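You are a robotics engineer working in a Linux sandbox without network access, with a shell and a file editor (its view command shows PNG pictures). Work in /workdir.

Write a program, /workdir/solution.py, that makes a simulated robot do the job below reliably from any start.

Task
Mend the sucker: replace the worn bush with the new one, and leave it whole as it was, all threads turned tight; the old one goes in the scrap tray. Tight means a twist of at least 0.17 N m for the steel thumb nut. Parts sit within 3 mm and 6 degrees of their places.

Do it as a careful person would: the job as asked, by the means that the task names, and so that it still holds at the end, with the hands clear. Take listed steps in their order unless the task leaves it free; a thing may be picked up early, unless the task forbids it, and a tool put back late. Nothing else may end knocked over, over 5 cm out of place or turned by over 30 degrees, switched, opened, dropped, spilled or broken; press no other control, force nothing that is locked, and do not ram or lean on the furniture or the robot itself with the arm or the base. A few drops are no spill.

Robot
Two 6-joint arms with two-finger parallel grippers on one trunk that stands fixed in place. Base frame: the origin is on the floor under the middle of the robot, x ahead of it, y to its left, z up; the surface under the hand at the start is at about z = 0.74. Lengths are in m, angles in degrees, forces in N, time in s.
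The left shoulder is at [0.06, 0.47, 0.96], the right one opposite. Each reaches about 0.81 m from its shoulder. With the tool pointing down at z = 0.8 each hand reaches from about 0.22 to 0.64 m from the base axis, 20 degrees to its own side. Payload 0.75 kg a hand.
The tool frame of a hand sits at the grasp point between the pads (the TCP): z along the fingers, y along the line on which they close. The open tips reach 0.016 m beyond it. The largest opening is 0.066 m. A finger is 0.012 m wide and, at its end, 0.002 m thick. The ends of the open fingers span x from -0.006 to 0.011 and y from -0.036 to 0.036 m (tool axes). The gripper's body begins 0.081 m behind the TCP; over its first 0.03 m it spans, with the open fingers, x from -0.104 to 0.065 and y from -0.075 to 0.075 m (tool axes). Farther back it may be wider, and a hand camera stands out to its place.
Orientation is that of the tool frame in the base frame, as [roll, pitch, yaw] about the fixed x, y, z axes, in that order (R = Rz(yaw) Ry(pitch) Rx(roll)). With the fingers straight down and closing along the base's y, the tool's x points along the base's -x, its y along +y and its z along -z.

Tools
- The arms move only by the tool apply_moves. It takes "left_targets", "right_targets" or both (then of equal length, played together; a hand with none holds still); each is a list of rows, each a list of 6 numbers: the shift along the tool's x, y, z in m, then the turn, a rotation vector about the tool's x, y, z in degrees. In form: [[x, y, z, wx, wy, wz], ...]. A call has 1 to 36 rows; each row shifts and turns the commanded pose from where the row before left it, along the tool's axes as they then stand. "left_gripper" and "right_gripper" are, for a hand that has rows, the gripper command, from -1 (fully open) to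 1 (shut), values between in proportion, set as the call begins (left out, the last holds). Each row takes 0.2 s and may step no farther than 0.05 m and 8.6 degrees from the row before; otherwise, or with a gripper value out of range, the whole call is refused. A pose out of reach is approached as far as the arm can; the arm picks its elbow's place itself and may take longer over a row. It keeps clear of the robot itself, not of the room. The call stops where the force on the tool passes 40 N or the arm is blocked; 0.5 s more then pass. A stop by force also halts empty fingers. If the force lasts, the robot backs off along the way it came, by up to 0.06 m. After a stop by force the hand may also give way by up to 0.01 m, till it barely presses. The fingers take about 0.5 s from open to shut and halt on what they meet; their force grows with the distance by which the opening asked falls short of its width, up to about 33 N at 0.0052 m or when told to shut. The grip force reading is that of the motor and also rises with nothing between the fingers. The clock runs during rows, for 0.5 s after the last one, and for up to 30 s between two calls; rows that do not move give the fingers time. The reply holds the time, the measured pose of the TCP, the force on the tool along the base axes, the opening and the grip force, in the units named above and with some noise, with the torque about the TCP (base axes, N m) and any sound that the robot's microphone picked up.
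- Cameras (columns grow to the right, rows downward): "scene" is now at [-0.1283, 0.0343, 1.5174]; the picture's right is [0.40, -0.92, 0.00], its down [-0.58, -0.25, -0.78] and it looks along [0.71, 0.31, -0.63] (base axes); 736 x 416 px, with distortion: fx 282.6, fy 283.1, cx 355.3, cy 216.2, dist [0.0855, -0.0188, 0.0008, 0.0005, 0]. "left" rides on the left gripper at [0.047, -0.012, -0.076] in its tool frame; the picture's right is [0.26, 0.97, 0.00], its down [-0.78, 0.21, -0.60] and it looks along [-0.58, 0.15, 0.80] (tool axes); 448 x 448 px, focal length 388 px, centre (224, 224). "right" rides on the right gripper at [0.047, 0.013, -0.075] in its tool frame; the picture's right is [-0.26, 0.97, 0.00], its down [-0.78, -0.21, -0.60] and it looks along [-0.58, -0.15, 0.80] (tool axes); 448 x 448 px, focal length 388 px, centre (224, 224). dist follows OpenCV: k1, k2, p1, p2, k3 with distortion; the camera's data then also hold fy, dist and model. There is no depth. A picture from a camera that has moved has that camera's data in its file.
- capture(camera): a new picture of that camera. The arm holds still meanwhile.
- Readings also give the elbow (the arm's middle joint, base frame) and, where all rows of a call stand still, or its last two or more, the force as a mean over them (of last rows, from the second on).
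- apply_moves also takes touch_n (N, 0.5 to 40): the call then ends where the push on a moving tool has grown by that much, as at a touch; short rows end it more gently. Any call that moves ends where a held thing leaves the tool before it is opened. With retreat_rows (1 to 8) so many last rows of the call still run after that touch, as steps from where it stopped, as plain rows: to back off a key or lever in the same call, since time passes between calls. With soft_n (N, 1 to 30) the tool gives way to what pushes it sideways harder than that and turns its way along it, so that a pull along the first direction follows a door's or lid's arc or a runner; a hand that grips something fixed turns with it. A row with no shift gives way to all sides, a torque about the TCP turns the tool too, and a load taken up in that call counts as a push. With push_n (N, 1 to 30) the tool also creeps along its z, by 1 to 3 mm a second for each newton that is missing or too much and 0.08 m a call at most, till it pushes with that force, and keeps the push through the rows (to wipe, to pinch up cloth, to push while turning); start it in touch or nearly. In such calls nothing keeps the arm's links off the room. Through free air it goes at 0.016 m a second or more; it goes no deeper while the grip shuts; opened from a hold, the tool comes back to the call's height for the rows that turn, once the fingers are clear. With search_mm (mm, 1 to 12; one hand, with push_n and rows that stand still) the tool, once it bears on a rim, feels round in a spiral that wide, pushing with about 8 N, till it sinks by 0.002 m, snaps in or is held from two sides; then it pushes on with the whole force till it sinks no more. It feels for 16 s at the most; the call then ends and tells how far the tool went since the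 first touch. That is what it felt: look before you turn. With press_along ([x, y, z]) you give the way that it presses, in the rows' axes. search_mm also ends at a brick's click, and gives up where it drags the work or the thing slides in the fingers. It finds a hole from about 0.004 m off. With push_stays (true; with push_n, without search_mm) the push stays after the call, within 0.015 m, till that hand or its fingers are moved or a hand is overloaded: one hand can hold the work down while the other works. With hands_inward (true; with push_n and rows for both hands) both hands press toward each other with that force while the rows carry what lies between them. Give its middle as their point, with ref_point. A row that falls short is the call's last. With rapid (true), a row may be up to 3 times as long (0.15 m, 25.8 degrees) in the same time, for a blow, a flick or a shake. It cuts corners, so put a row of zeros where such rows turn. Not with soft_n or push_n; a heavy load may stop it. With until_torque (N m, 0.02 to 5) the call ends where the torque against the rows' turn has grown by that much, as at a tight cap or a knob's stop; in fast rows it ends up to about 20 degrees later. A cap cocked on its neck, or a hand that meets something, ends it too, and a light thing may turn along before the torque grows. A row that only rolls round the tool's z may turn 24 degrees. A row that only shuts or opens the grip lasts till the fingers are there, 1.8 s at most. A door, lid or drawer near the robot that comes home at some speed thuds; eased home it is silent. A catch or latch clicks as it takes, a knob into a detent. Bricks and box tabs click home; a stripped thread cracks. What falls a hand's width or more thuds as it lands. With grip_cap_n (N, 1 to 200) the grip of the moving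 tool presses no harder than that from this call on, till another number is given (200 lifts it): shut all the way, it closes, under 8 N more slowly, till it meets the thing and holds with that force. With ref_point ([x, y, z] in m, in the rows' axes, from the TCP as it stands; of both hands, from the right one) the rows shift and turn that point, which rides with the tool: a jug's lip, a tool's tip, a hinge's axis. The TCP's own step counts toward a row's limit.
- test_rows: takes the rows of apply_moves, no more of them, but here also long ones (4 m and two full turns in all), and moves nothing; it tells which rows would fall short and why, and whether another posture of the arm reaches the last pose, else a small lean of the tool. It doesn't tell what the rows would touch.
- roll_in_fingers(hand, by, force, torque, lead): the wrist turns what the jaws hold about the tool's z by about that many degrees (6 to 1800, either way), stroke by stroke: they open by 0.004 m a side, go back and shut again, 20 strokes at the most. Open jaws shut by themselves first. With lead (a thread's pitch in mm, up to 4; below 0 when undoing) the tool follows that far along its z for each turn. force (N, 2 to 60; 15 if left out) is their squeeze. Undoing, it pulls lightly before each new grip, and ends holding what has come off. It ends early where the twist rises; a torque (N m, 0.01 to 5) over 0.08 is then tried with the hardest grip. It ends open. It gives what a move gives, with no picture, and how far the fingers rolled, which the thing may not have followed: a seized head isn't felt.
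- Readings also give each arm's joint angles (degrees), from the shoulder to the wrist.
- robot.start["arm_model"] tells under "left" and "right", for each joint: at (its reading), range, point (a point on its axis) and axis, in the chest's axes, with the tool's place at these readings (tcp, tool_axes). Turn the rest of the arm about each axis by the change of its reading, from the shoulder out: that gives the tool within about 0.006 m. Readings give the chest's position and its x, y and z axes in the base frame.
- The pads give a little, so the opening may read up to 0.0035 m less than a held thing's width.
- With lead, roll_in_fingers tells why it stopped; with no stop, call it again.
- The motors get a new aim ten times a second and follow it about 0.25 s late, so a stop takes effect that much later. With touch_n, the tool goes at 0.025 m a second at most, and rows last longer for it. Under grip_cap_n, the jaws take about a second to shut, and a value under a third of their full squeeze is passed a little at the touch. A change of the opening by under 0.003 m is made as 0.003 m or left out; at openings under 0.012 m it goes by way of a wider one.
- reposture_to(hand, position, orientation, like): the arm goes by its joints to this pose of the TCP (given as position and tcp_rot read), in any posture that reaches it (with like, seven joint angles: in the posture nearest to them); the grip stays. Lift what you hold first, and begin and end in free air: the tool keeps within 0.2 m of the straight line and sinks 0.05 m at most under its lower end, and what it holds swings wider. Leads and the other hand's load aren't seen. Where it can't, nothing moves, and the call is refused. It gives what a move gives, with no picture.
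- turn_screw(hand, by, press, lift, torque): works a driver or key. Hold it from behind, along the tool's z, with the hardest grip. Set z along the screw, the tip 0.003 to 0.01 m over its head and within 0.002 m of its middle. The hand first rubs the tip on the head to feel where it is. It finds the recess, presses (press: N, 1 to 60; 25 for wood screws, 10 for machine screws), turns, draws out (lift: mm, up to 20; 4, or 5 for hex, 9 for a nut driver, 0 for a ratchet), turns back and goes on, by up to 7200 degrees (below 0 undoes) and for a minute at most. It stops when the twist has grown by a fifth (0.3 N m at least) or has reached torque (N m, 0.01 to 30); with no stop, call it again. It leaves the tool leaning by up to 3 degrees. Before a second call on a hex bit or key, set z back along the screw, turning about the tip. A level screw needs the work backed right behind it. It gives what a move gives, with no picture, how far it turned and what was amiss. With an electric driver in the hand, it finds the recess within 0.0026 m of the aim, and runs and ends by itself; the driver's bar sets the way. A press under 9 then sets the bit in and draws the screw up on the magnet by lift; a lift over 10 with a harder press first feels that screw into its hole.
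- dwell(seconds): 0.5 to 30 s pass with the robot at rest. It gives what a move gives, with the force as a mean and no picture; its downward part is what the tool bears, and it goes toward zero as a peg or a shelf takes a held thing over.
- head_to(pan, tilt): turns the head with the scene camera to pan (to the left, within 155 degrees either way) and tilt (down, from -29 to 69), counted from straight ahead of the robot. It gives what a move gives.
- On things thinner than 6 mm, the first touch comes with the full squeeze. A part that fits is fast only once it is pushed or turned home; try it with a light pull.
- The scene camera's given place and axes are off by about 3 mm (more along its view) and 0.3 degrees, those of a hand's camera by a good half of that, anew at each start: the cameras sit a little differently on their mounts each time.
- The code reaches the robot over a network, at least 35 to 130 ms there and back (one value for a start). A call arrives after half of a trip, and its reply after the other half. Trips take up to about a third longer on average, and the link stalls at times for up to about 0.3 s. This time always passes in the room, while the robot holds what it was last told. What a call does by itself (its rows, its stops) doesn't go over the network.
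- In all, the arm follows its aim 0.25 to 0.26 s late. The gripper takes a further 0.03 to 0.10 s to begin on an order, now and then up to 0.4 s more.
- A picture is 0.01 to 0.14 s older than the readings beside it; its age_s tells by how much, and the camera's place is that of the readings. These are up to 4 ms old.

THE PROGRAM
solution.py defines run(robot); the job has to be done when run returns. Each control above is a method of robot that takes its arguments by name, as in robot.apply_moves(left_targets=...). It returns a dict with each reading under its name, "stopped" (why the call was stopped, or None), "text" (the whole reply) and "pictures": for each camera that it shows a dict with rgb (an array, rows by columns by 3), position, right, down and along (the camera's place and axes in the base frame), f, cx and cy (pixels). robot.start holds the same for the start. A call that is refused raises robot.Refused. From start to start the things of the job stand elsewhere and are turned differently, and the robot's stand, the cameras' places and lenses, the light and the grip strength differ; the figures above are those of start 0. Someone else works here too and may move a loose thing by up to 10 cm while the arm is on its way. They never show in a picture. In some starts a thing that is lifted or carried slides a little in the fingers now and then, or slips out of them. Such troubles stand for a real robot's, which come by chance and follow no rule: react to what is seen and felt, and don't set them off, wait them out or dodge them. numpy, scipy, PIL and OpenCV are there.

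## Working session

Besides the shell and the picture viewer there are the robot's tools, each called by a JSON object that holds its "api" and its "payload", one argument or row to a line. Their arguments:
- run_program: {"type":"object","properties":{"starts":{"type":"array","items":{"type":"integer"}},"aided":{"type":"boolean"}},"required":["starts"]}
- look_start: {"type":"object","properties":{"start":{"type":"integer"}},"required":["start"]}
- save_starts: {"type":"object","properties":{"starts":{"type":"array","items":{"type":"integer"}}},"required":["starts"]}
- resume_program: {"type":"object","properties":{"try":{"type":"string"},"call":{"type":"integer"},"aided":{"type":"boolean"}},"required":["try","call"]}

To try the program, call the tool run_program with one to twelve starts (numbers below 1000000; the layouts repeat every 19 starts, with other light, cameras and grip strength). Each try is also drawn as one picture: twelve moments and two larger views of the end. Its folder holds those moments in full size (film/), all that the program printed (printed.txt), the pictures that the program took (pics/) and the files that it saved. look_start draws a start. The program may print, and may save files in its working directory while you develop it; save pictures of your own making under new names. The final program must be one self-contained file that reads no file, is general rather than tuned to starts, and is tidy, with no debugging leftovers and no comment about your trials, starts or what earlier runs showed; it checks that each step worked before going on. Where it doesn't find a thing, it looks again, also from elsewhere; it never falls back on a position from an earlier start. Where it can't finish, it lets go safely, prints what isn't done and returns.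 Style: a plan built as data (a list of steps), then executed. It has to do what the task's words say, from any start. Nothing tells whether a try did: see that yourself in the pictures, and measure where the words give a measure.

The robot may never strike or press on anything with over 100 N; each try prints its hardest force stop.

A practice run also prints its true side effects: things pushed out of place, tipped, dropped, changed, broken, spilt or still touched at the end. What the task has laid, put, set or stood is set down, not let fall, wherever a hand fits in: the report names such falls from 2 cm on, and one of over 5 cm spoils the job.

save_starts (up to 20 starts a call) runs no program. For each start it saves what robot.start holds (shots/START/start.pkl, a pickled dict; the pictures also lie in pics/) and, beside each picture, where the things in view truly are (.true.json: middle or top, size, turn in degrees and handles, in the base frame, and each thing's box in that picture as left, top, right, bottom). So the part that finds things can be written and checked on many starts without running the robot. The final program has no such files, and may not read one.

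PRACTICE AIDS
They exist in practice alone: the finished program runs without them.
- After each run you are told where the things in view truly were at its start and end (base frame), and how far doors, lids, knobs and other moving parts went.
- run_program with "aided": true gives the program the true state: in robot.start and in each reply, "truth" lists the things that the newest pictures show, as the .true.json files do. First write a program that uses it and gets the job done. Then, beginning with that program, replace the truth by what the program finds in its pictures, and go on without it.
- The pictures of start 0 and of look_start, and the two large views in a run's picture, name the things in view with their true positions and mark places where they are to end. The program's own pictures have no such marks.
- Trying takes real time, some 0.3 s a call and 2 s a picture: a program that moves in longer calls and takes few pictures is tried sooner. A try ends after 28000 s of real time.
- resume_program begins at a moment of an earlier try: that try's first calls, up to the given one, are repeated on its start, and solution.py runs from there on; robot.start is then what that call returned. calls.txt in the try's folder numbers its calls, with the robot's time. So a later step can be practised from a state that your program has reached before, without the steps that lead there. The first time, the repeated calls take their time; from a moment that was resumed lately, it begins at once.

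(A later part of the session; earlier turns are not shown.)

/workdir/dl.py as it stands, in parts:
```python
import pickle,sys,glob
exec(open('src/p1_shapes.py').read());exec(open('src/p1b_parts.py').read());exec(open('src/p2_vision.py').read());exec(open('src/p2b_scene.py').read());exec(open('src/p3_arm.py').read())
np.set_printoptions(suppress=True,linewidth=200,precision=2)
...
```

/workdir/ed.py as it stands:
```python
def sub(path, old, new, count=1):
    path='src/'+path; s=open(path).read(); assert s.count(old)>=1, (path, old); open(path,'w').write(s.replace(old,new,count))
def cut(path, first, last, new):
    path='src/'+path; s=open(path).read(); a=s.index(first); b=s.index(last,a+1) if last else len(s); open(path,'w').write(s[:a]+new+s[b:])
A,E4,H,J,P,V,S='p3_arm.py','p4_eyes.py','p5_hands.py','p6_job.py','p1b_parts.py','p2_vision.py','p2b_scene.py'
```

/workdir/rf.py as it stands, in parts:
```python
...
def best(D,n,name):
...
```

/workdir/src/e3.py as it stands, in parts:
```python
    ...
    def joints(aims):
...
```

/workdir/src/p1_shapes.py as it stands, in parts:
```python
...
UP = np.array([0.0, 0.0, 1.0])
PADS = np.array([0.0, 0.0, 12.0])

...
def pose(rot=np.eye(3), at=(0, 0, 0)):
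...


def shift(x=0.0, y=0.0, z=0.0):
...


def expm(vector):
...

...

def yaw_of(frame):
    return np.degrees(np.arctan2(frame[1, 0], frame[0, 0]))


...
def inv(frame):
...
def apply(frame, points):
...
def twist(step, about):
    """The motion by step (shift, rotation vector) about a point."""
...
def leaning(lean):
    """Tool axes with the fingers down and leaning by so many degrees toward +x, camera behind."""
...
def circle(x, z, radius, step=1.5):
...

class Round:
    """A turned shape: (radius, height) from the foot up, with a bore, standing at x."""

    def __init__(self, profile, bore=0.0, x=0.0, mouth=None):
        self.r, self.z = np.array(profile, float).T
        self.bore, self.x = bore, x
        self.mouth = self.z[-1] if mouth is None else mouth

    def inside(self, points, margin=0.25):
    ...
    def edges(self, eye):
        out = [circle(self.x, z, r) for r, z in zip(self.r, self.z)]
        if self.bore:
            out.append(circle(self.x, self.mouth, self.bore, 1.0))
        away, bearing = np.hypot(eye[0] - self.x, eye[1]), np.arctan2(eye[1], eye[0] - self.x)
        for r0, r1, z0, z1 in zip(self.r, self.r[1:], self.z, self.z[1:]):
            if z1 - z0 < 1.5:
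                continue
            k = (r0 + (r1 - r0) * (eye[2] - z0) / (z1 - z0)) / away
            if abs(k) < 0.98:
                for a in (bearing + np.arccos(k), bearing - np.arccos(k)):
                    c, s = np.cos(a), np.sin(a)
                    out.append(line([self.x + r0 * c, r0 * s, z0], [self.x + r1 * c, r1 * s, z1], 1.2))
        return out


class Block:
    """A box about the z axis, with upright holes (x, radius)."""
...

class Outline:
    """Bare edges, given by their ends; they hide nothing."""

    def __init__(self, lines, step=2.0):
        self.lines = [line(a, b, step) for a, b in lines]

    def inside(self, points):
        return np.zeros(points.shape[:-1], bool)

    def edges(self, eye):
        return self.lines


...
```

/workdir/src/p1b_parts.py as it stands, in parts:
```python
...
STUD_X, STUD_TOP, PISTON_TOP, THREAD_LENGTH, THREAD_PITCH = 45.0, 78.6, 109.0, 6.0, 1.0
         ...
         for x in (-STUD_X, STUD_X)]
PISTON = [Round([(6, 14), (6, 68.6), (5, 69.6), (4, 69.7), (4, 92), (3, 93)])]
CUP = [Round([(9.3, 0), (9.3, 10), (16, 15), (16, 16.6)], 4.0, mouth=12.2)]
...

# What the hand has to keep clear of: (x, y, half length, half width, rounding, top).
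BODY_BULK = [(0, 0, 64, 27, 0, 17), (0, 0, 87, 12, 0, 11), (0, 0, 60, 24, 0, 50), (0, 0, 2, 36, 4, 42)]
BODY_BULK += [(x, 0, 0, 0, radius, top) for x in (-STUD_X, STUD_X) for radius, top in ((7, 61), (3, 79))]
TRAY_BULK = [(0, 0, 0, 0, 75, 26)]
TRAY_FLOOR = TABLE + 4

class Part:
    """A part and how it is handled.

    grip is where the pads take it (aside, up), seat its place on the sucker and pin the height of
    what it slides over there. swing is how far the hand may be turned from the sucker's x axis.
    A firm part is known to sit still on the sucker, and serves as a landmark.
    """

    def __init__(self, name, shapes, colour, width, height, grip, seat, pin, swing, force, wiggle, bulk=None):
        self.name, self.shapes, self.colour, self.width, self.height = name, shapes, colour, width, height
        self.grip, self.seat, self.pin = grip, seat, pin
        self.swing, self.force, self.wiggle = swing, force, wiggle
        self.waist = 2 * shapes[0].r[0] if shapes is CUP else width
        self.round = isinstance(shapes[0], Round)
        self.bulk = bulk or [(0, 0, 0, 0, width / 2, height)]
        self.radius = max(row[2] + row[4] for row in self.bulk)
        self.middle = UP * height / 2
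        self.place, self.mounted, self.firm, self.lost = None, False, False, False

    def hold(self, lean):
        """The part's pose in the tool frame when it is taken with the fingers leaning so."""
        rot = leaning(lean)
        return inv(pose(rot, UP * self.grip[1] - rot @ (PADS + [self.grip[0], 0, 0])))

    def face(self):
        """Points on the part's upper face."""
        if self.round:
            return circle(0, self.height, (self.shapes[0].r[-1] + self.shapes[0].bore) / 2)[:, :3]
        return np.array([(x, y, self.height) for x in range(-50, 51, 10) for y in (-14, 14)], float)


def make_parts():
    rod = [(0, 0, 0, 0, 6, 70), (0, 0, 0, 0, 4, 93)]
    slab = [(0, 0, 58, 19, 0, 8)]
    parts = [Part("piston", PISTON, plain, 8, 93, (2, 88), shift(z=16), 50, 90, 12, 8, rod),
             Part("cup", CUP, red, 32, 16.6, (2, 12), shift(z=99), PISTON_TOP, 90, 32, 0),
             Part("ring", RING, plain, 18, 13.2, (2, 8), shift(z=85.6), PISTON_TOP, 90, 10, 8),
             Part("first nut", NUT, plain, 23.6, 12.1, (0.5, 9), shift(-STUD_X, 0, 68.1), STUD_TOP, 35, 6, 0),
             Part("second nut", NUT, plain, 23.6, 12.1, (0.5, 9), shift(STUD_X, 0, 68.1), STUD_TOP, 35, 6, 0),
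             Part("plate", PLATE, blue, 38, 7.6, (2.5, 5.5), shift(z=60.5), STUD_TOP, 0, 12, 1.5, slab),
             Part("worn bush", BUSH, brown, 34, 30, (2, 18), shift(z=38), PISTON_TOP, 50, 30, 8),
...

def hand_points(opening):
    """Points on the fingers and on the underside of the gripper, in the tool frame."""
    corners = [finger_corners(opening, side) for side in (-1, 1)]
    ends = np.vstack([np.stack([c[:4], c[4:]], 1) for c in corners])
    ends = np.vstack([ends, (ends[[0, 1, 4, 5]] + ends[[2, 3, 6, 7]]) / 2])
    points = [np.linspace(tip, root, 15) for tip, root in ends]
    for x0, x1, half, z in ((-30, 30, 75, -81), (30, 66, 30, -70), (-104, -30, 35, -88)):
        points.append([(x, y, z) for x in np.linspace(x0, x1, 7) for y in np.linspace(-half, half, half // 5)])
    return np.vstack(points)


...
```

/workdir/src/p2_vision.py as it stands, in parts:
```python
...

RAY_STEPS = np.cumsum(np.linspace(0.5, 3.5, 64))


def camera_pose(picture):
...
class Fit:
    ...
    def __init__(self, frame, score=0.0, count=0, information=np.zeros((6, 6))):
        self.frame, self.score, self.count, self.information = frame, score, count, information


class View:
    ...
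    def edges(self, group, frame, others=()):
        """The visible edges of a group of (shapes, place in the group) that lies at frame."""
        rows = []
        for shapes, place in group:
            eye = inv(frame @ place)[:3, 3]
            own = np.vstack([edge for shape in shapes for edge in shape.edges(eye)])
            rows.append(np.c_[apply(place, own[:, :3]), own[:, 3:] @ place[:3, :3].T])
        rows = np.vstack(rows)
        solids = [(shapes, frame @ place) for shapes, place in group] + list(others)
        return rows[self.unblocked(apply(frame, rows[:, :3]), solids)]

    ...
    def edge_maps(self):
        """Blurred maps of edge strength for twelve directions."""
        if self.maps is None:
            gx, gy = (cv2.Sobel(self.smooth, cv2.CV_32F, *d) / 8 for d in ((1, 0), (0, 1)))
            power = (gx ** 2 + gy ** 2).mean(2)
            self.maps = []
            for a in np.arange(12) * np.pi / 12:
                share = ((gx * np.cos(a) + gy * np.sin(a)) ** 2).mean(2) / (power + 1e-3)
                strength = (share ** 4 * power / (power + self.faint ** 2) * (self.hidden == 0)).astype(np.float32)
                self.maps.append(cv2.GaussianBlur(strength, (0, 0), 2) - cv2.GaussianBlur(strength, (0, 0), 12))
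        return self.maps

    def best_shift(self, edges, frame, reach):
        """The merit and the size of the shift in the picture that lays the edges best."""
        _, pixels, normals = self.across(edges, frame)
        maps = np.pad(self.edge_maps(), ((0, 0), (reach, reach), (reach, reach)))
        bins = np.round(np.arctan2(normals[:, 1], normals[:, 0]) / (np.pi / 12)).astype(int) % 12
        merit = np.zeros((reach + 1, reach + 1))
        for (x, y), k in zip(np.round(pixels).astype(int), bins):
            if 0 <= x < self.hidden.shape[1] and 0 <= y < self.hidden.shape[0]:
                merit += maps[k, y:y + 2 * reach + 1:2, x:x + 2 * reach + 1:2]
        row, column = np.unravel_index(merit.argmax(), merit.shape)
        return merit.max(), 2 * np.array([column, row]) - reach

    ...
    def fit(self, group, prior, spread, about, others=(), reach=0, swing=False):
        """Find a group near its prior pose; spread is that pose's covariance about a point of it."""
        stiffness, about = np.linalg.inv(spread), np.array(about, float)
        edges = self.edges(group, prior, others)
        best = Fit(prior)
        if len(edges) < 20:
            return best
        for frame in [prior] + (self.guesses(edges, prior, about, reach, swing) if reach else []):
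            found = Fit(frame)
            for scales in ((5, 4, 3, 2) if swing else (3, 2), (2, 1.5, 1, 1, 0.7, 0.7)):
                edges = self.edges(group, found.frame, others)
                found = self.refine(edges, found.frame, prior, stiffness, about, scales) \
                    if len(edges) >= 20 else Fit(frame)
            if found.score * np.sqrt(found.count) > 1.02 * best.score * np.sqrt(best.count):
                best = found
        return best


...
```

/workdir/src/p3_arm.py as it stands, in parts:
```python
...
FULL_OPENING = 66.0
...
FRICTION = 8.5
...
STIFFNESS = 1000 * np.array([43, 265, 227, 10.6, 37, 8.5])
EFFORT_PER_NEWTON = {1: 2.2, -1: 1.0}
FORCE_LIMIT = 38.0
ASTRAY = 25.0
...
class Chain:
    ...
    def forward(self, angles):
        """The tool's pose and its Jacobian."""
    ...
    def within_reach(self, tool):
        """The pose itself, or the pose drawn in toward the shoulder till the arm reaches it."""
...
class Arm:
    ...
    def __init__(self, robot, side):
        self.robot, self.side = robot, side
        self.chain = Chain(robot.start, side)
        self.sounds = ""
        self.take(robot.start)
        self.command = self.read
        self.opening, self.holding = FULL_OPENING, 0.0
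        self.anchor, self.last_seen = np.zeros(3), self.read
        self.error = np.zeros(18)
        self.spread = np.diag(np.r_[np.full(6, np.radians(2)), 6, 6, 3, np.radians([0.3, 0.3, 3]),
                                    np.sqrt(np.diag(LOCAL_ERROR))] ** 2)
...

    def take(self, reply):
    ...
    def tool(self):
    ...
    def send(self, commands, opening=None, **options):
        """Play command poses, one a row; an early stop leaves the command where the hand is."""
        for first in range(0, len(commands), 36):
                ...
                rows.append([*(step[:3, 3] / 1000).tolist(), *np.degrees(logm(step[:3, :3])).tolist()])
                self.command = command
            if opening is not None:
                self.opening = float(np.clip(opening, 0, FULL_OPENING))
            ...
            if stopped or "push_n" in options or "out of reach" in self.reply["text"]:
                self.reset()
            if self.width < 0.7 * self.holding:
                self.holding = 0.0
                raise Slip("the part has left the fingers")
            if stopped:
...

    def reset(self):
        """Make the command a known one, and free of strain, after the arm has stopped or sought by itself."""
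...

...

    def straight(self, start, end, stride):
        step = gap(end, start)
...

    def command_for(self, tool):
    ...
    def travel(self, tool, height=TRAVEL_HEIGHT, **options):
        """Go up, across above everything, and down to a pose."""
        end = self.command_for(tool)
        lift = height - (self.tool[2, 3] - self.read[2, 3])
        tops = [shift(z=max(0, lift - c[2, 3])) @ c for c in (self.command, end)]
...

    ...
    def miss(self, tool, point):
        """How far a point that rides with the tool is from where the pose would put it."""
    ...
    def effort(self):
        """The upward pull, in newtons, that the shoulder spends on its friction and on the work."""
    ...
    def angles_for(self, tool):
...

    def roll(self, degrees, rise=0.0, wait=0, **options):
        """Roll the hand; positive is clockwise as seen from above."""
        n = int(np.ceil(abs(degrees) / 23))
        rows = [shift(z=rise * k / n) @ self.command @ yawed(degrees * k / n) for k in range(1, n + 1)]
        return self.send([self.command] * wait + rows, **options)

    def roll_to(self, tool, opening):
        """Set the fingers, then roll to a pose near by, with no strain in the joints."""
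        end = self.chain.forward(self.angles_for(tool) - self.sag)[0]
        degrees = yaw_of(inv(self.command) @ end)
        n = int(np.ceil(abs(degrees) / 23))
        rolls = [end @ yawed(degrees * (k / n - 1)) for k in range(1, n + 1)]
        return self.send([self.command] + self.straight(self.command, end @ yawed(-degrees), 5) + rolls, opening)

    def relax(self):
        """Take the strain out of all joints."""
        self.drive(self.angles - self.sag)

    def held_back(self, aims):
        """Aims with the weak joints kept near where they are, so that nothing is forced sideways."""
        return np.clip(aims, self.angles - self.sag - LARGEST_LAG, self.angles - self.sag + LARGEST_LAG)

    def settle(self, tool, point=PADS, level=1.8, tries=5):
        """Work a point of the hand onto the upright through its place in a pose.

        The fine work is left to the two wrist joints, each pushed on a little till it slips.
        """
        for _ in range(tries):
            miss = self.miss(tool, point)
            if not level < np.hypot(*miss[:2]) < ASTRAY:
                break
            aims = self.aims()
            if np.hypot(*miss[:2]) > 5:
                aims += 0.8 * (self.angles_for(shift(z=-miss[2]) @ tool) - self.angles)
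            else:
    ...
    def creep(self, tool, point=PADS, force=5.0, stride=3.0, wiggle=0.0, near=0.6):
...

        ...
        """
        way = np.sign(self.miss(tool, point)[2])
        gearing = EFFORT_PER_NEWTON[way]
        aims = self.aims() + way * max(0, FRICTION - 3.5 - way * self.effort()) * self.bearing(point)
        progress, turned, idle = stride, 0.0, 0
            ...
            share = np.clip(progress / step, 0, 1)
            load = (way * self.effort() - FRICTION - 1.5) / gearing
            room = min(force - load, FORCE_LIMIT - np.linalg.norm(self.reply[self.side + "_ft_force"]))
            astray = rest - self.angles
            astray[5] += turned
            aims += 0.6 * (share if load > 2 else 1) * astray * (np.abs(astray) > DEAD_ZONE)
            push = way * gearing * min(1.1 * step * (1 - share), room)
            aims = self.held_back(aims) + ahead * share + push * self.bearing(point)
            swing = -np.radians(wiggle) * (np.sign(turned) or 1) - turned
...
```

```bash
cd /workdir && cp -r src src_ctx5 && cat > e6.py <<'E'
from ed import *
S1='p1_shapes.py'
# ---- shapes
sub(S1,'''            out.append(circle(self.x, self.mouth, self.bore, 1.0))
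''','''            out += [circle(self.x, z, self.bore, 1.0) for z in (self.z[0], self.mouth)]
''')
sub(S1,'''class Outline:''','''class Laid:
    """A shape in another pose."""

    def __init__(self, shape, frame):
        self.shape, self.frame = shape, frame

    def inside(self, points):
        return self.shape.inside(apply(inv(self.frame), points))

    def edges(self, eye):
        return [moved_edges(self.frame, np.vstack(self.shape.edges(apply(inv(self.frame), eye))))]


class Outline:''')
sub(S1,'''class Round:''','''def moved_edges(frame, edges):
    return np.c_[apply(frame, edges[:, :3]), edges[:, 3:] @ frame[:3, :3].T]


class Round:''')
sub(V,'''            own = np.vstack([edge for shape in shapes for edge in shape.edges(eye)])
            rows.append(np.c_[apply(place, own[:, :3]), own[:, 3:] @ place[:3, :3].T])
''','''            rows.append(moved_edges(place, np.vstack([edge for shape in shapes for edge in shape.edges(eye)])))
''')
sub(V,'''        self.frame, self.score, self.count, self.information = frame, score, count, information
''','''        self.frame, self.score, self.count, self.information = frame, score, count, information
        self.merit = score * np.sqrt(count)
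''')
sub(V,'if found.score * np.sqrt(found.count) > 1.02 * best.score * np.sqrt(best.count):','if found.merit > 1.02 * best.merit:')
sub(V,'''RAY_STEPS = np.cumsum(np.linspace(0.5, 3.5, 64))
''','''RAY_STEPS = np.cumsum(np.linspace(0.5, 3.5, 64))
MARGIN = 80
''')
sub(V,'''        """Blurred maps of edge strength for twelve directions."""''','''        """Blurred maps of edge strength for twelve directions, with a blank margin."""''')
sub(V,'''                self.maps.append(cv2.GaussianBlur(strength, (0, 0), 2) - cv2.GaussianBlur(strength, (0, 0), 12))
''','''                strength = cv2.GaussianBlur(strength, (0, 0), 2) - cv2.GaussianBlur(strength, (0, 0), 12)
                self.maps.append(np.pad(strength, MARGIN))
''')
sub(V,'''        maps = np.pad(self.edge_maps(), ((0, 0), (reach, reach), (reach, reach)))
''','''        maps = [edge_map[MARGIN - reach:, MARGIN - reach:] for edge_map in self.edge_maps()]
''')
sub(V,'merit += maps[k, y:y + 2 * reach + 1:2, x:x + 2 * reach + 1:2]','merit += maps[k][y:y + 2 * reach + 1:2, x:x + 2 * reach + 1:2]')

# ---- parts
cut(P,'CUP = [','# What the hand has','''CUP = Round([(9.3, 0), (9.3, 10), (16, 15), (16, 16.6)], 4.0, mouth=12.2)
RING = Round([(9.05, 0), (9.05, 13.2)], 4.3)
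NUT = Round([(9.7, 0), (9.7, 1), (11.8, 1.05), (11.8, 12.1)], 3.1)
PLATE = Block(58, 19, 0, 7.6, [(0, 10.5), (-STUD_X, 3.5), (STUD_X, 3.5)])
BUSH = Round([(12, 0), (12, 12), (17, 12.1), (17, 22.1), (9.9, 22.2), (9.9, 30)], 6.5)

# The tilts of its axis at which a shape can lie on the bench.
TILTS = {CUP: (66, -66, -180), RING: (-90,), NUT: (90, -90, -180), BUSH: (67, -67, 90, -90, 132, -132, -180)}

''')
sub(P,'PISTON = [Round([(6, 14), (6, 68.6), (5, 69.6), (4, 69.7), (4, 92), (3, 93)])]','PISTON = Round([(6, 14), (6, 68.6), (5, 69.6), (4, 69.7), (4, 92), (3, 93)])')
sub(P,'''TRAY_BULK =''','''BULKS = {PISTON: [(0, 0, 0, 0, 6, 70), (0, 0, 0, 0, 4, 93)], PLATE: [(0, 0, 58, 19, 0, 8)]}
TRAY_BULK =''')
cut(P,'class Part:','def hand_points','''class Part:
    """A part and how it is handled.

    level is the height at which the pads take it, seat its place on the sucker and pin the height
    of what it slides over there. swing is how far the hand may be turned from the sucker's x axis.
    A firm part is known to sit still on the sucker, and serves as a landmark. A lost one has been
    dropped, and of a doubtful one it has yet to be seen from near by which way up it is.
    """

    def __init__(self, name, form, colour, width, level, seat, pin, swing, force, wiggle):
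        self.name, self.form, self.colour, self.width, self.level = name, form, colour, width, level
        self.seat, self.pin, self.swing, self.force, self.wiggle = seat, pin, swing, force, wiggle
        self.waist = 2 * form.r.min() if form is CUP else width
        self.tilts = (0, *TILTS.get(form, ()))
        self.place = None
        self.mounted = self.firm = self.lost = self.doubtful = False
        self.lay(0)

    def lay(self, tilt):
        """Take the part as lying with its axis tilted so far toward +x; its frame stays level."""
        outline = np.vstack(self.form.edges(1000 * UP))[:, :3]
        self.tilt, self.rest, self.grip = tilt, np.eye(4), self.level
        if tilt:
            turn = pose(expm([0, np.radians(tilt), 0])) @ shift(z=-self.level)
            self.rest = shift(z=-apply(turn, outline)[:, 2].min()) @ turn
            self.grip = max(8, self.level if tilt == -180 else apply(self.rest, UP * self.level)[2])
        outline = apply(self.rest, outline)
        self.shapes = [Laid(self.form, self.rest)]
        self.round = self.form is not PLATE and tilt % 180 == 0
        self.height, self.radius = outline[:, 2].max(), np.hypot(*outline[:, :2].T).max()
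        self.middle = UP * self.height / 2
        self.bulk = BULKS.get(self.form, [(0, 0, 0, 0, self.radius, self.height)])

    def hold(self, lean):
        """The part's pose in the tool frame when it is taken with the fingers leaning so."""
        rot = leaning(lean)
        return inv(pose(rot, UP * self.grip - rot @ PADS))

    def face(self):
        """Points just under the part's upper side."""
        form = self.form
        if form is PLATE:
            return np.array([(x, y, self.height) for x in range(-50, 51, 10) for y in (-14, 14)], float)
        rings = [circle(0, z, (np.interp(z, form.z, form.r) + form.bore) / 2)[:, :3]
                 for z in np.linspace(form.z[0] + 2, form.z[-1] - 2, 3)]
        points = apply(self.rest, np.vstack(rings))
        return points[points[:, 2] >= np.percentile(points[:, 2], 75)]


def make_parts():
    parts = [Part("piston", PISTON, plain, 8, 88, shift(z=16), 50, 90, 12, 8),
             Part("cup", CUP, red, 32, 12, shift(z=99), PISTON_TOP, 90, 32, 0),
             Part("ring", RING, plain, 18, 8, shift(z=85.6), PISTON_TOP, 90, 10, 8),
             Part("first nut", NUT, plain, 23.6, 7.5, shift(-STUD_X, 0, 68.1), STUD_TOP, 35, 6, 0),
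             Part("second nut", NUT, plain, 23.6, 7.5, shift(STUD_X, 0, 68.1), STUD_TOP, 35, 6, 0),
             Part("plate", PLATE, blue, 38, 5.5, shift(z=60.5), STUD_TOP, 0, 12, 1.5),
             Part("worn bush", BUSH, brown, 34, 18, shift(z=38), PISTON_TOP, 50, 30, 8),
             Part("new bush", BUSH, brass, 34, 18, shift(z=38), PISTON_TOP, 50, 26, 8)]
    return {part.name: part for part in parts}


''')
sub(S1,'PADS = np.array([0.0, 0.0, 12.0])','PADS = np.array([2.0, 0.0, 12.0])')

# ---- arm
sub(A,'EFFORT_PER_NEWTON = {1: 2.2, -1: 1.0}\n','FREE_READING = {1: -8.5, -1: 5.0}\nGEARING = {1: np.array([1, 2.2, 2.2, 1, 1, 1]), -1: np.ones(6)}\n')
sub(A,'''        self.command = self.read
        self.opening, self.holding = FULL_OPENING, 0.0''','''        self.command, self.rows = self.read, 0
        self.opening, self.holding = FULL_OPENING, False''')
sub(A,'''                self.command = command
''','''                self.command, self.rows = command, self.rows + 1
''')
sub(A,'''            if self.width < 0.7 * self.holding:
                self.holding = 0.0
''','''            if self.holding and self.width < self.opening + 0.5:
                self.holding = False
''')
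cut(A,'    def reset(self):','    def straight(','''    def relax(self):
        """Take the strain out of all joints. This also makes the command a known one again."""
        self.command, self.rows = self.chain.within_reach(self.chain.forward(self.angles - self.sag)[0]), 0
        turn = Rotation.from_matrix(self.command[:3, :3]).as_euler("xyz", degrees=True)
        try:
            self.take(self.robot.reposture_to(hand=self.side, position=(self.command[:3, 3] / 1000).tolist(),
                                              orientation=turn.tolist(), like=self.reply[self.side + "_joint angles"]))
        except self.robot.Refused:
            self.command = self.read

    def refresh(self):
        """Keep the small errors of many rows from adding up in the command."""
        if self.rows > 50:
            self.relax()

    def press(self, force, rows=6, **options):
        """Let the arm press straight down by itself."""
        self.send([self.command] * rows, push_n=force, press_along=(-UP @ self.tool[:3, :3]).tolist(), **options)

''')
sub(A,'                self.reset()\n','                self.relax()\n')
cut(A,'''    def relax(self):
        """Take the strain out of all joints."""''','    def held_back','')
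sub(A,'''        end = self.command_for(tool)
        lift =''','''        self.refresh()
        end = self.command_for(tool)
        lift =''')
cut(A,'    def roll(self','    def held_back','''    def roll(self, degrees, rise=0.0, wait=0, **options):
        """Roll the hand about its pads; positive is clockwise as seen from above."""
        n = int(np.ceil(abs(degrees) / 23))
        rows = [shift(z=rise * k / n) @ self.command @ rolled(degrees * k / n) for k in range(1, n + 1)]
        return self.send([self.command] * wait + rows, **options)

    def roll_to(self, tool, opening):
        """Set the fingers, then roll to a pose near by, with no strain in the joints."""
        self.refresh()
        end = self.chain.forward(self.angles_for(tool) - self.sag)[0]
        degrees = yaw_of(inv(self.command) @ end)
        n = int(np.ceil(abs(degrees) / 23))
        rolls = [end @ rolled(degrees * (k / n - 1)) for k in range(1, n + 1)]
        return self.send([self.command] + self.straight(self.command, end @ rolled(-degrees), 5) + rolls, opening)

''')
sub(S1,'def yaw_of(','''def rolled(degrees):
    """A turn about the tool's z axis through the middle of the pads."""
    return twist(np.r_[0, 0, 0, UP * np.radians(degrees)], PADS)


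def yaw_of(''')
sub(A,'''        way = np.sign(self.miss(tool, point)[2])
        gearing = EFFORT_PER_NEWTON[way]
''','''        self.refresh()
        way = 1 if self.miss(tool, point)[2] > 0 else -1
''')
sub(A,'''            load = (way * self.effort() - FRICTION - 1.5) / gearing
            room = min(force - load, FORCE_LIMIT - np.linalg.norm(self.reply[self.side + "_ft_force"]))
''','''            reading = self.reply[self.side + "_ft_force"]
            load = way * (FREE_READING[way] - reading[2])
            room = min(force - load, FORCE_LIMIT - np.linalg.norm(reading))
''')
sub(A,'''            push = way * gearing * min(1.1 * step * (1 - share), room)
''','''            push = way * GEARING[way] * min(1.1 * step * (1 - share), room)
''')
E
python3 e6.py && grep -n "reset\|grip\[\|shapes is\|holding" src/p[3-7]*.py src/dev.py | cut -c1-140
```

```text
src/p3_arm.py:86:        self.opening, self.holding = FULL_OPENING, False
src/p3_arm.py:179:            if self.holding and self.width < self.opening + 0.5:
src/p3_arm.py:180:                self.holding = False
src/p4_eyes.py:84:        frame = self.best_fit(part, view, [self.arm.tool @ self.hold], IN_FINGERS, UP * part.grip[1], 16)
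src/p5_hands.py:27:            easiest = middle if part.shapes is NUT else radial
src/p5_hands.py:56:            above = max(30, part.height - part.grip[1] + 18, part.pin - part.seat[2, 3] if part.mounted else 0)
src/p5_hands.py:77:        return self.tool_for(shift(*apply(part.place, UP * part.grip[1]) - UP * part.grip[1]), heading, hold)
src/p5_hands.py:86:        arm.holding = arm.width
src/p5_hands.py:94:        part.place, self.held, arm.holding = arm.tool @ self.hold, None, 0.0
src/p6_job.py:16:            arm.reset()
src/p6_job.py:164:        self.held, arm.holding = None, 0.0
src/p6_job.py:204:        arm.reset()
src/p6_job.py:205:        if part and not arm.holding:
src/dev.py:87:    p = s.held; d = inv(h0) @ s.hold; c = UP * p.grip[1]
src/dev.py:126:    for a in job.arms.values(): a.reset(); DEV['n'] -= 0
```

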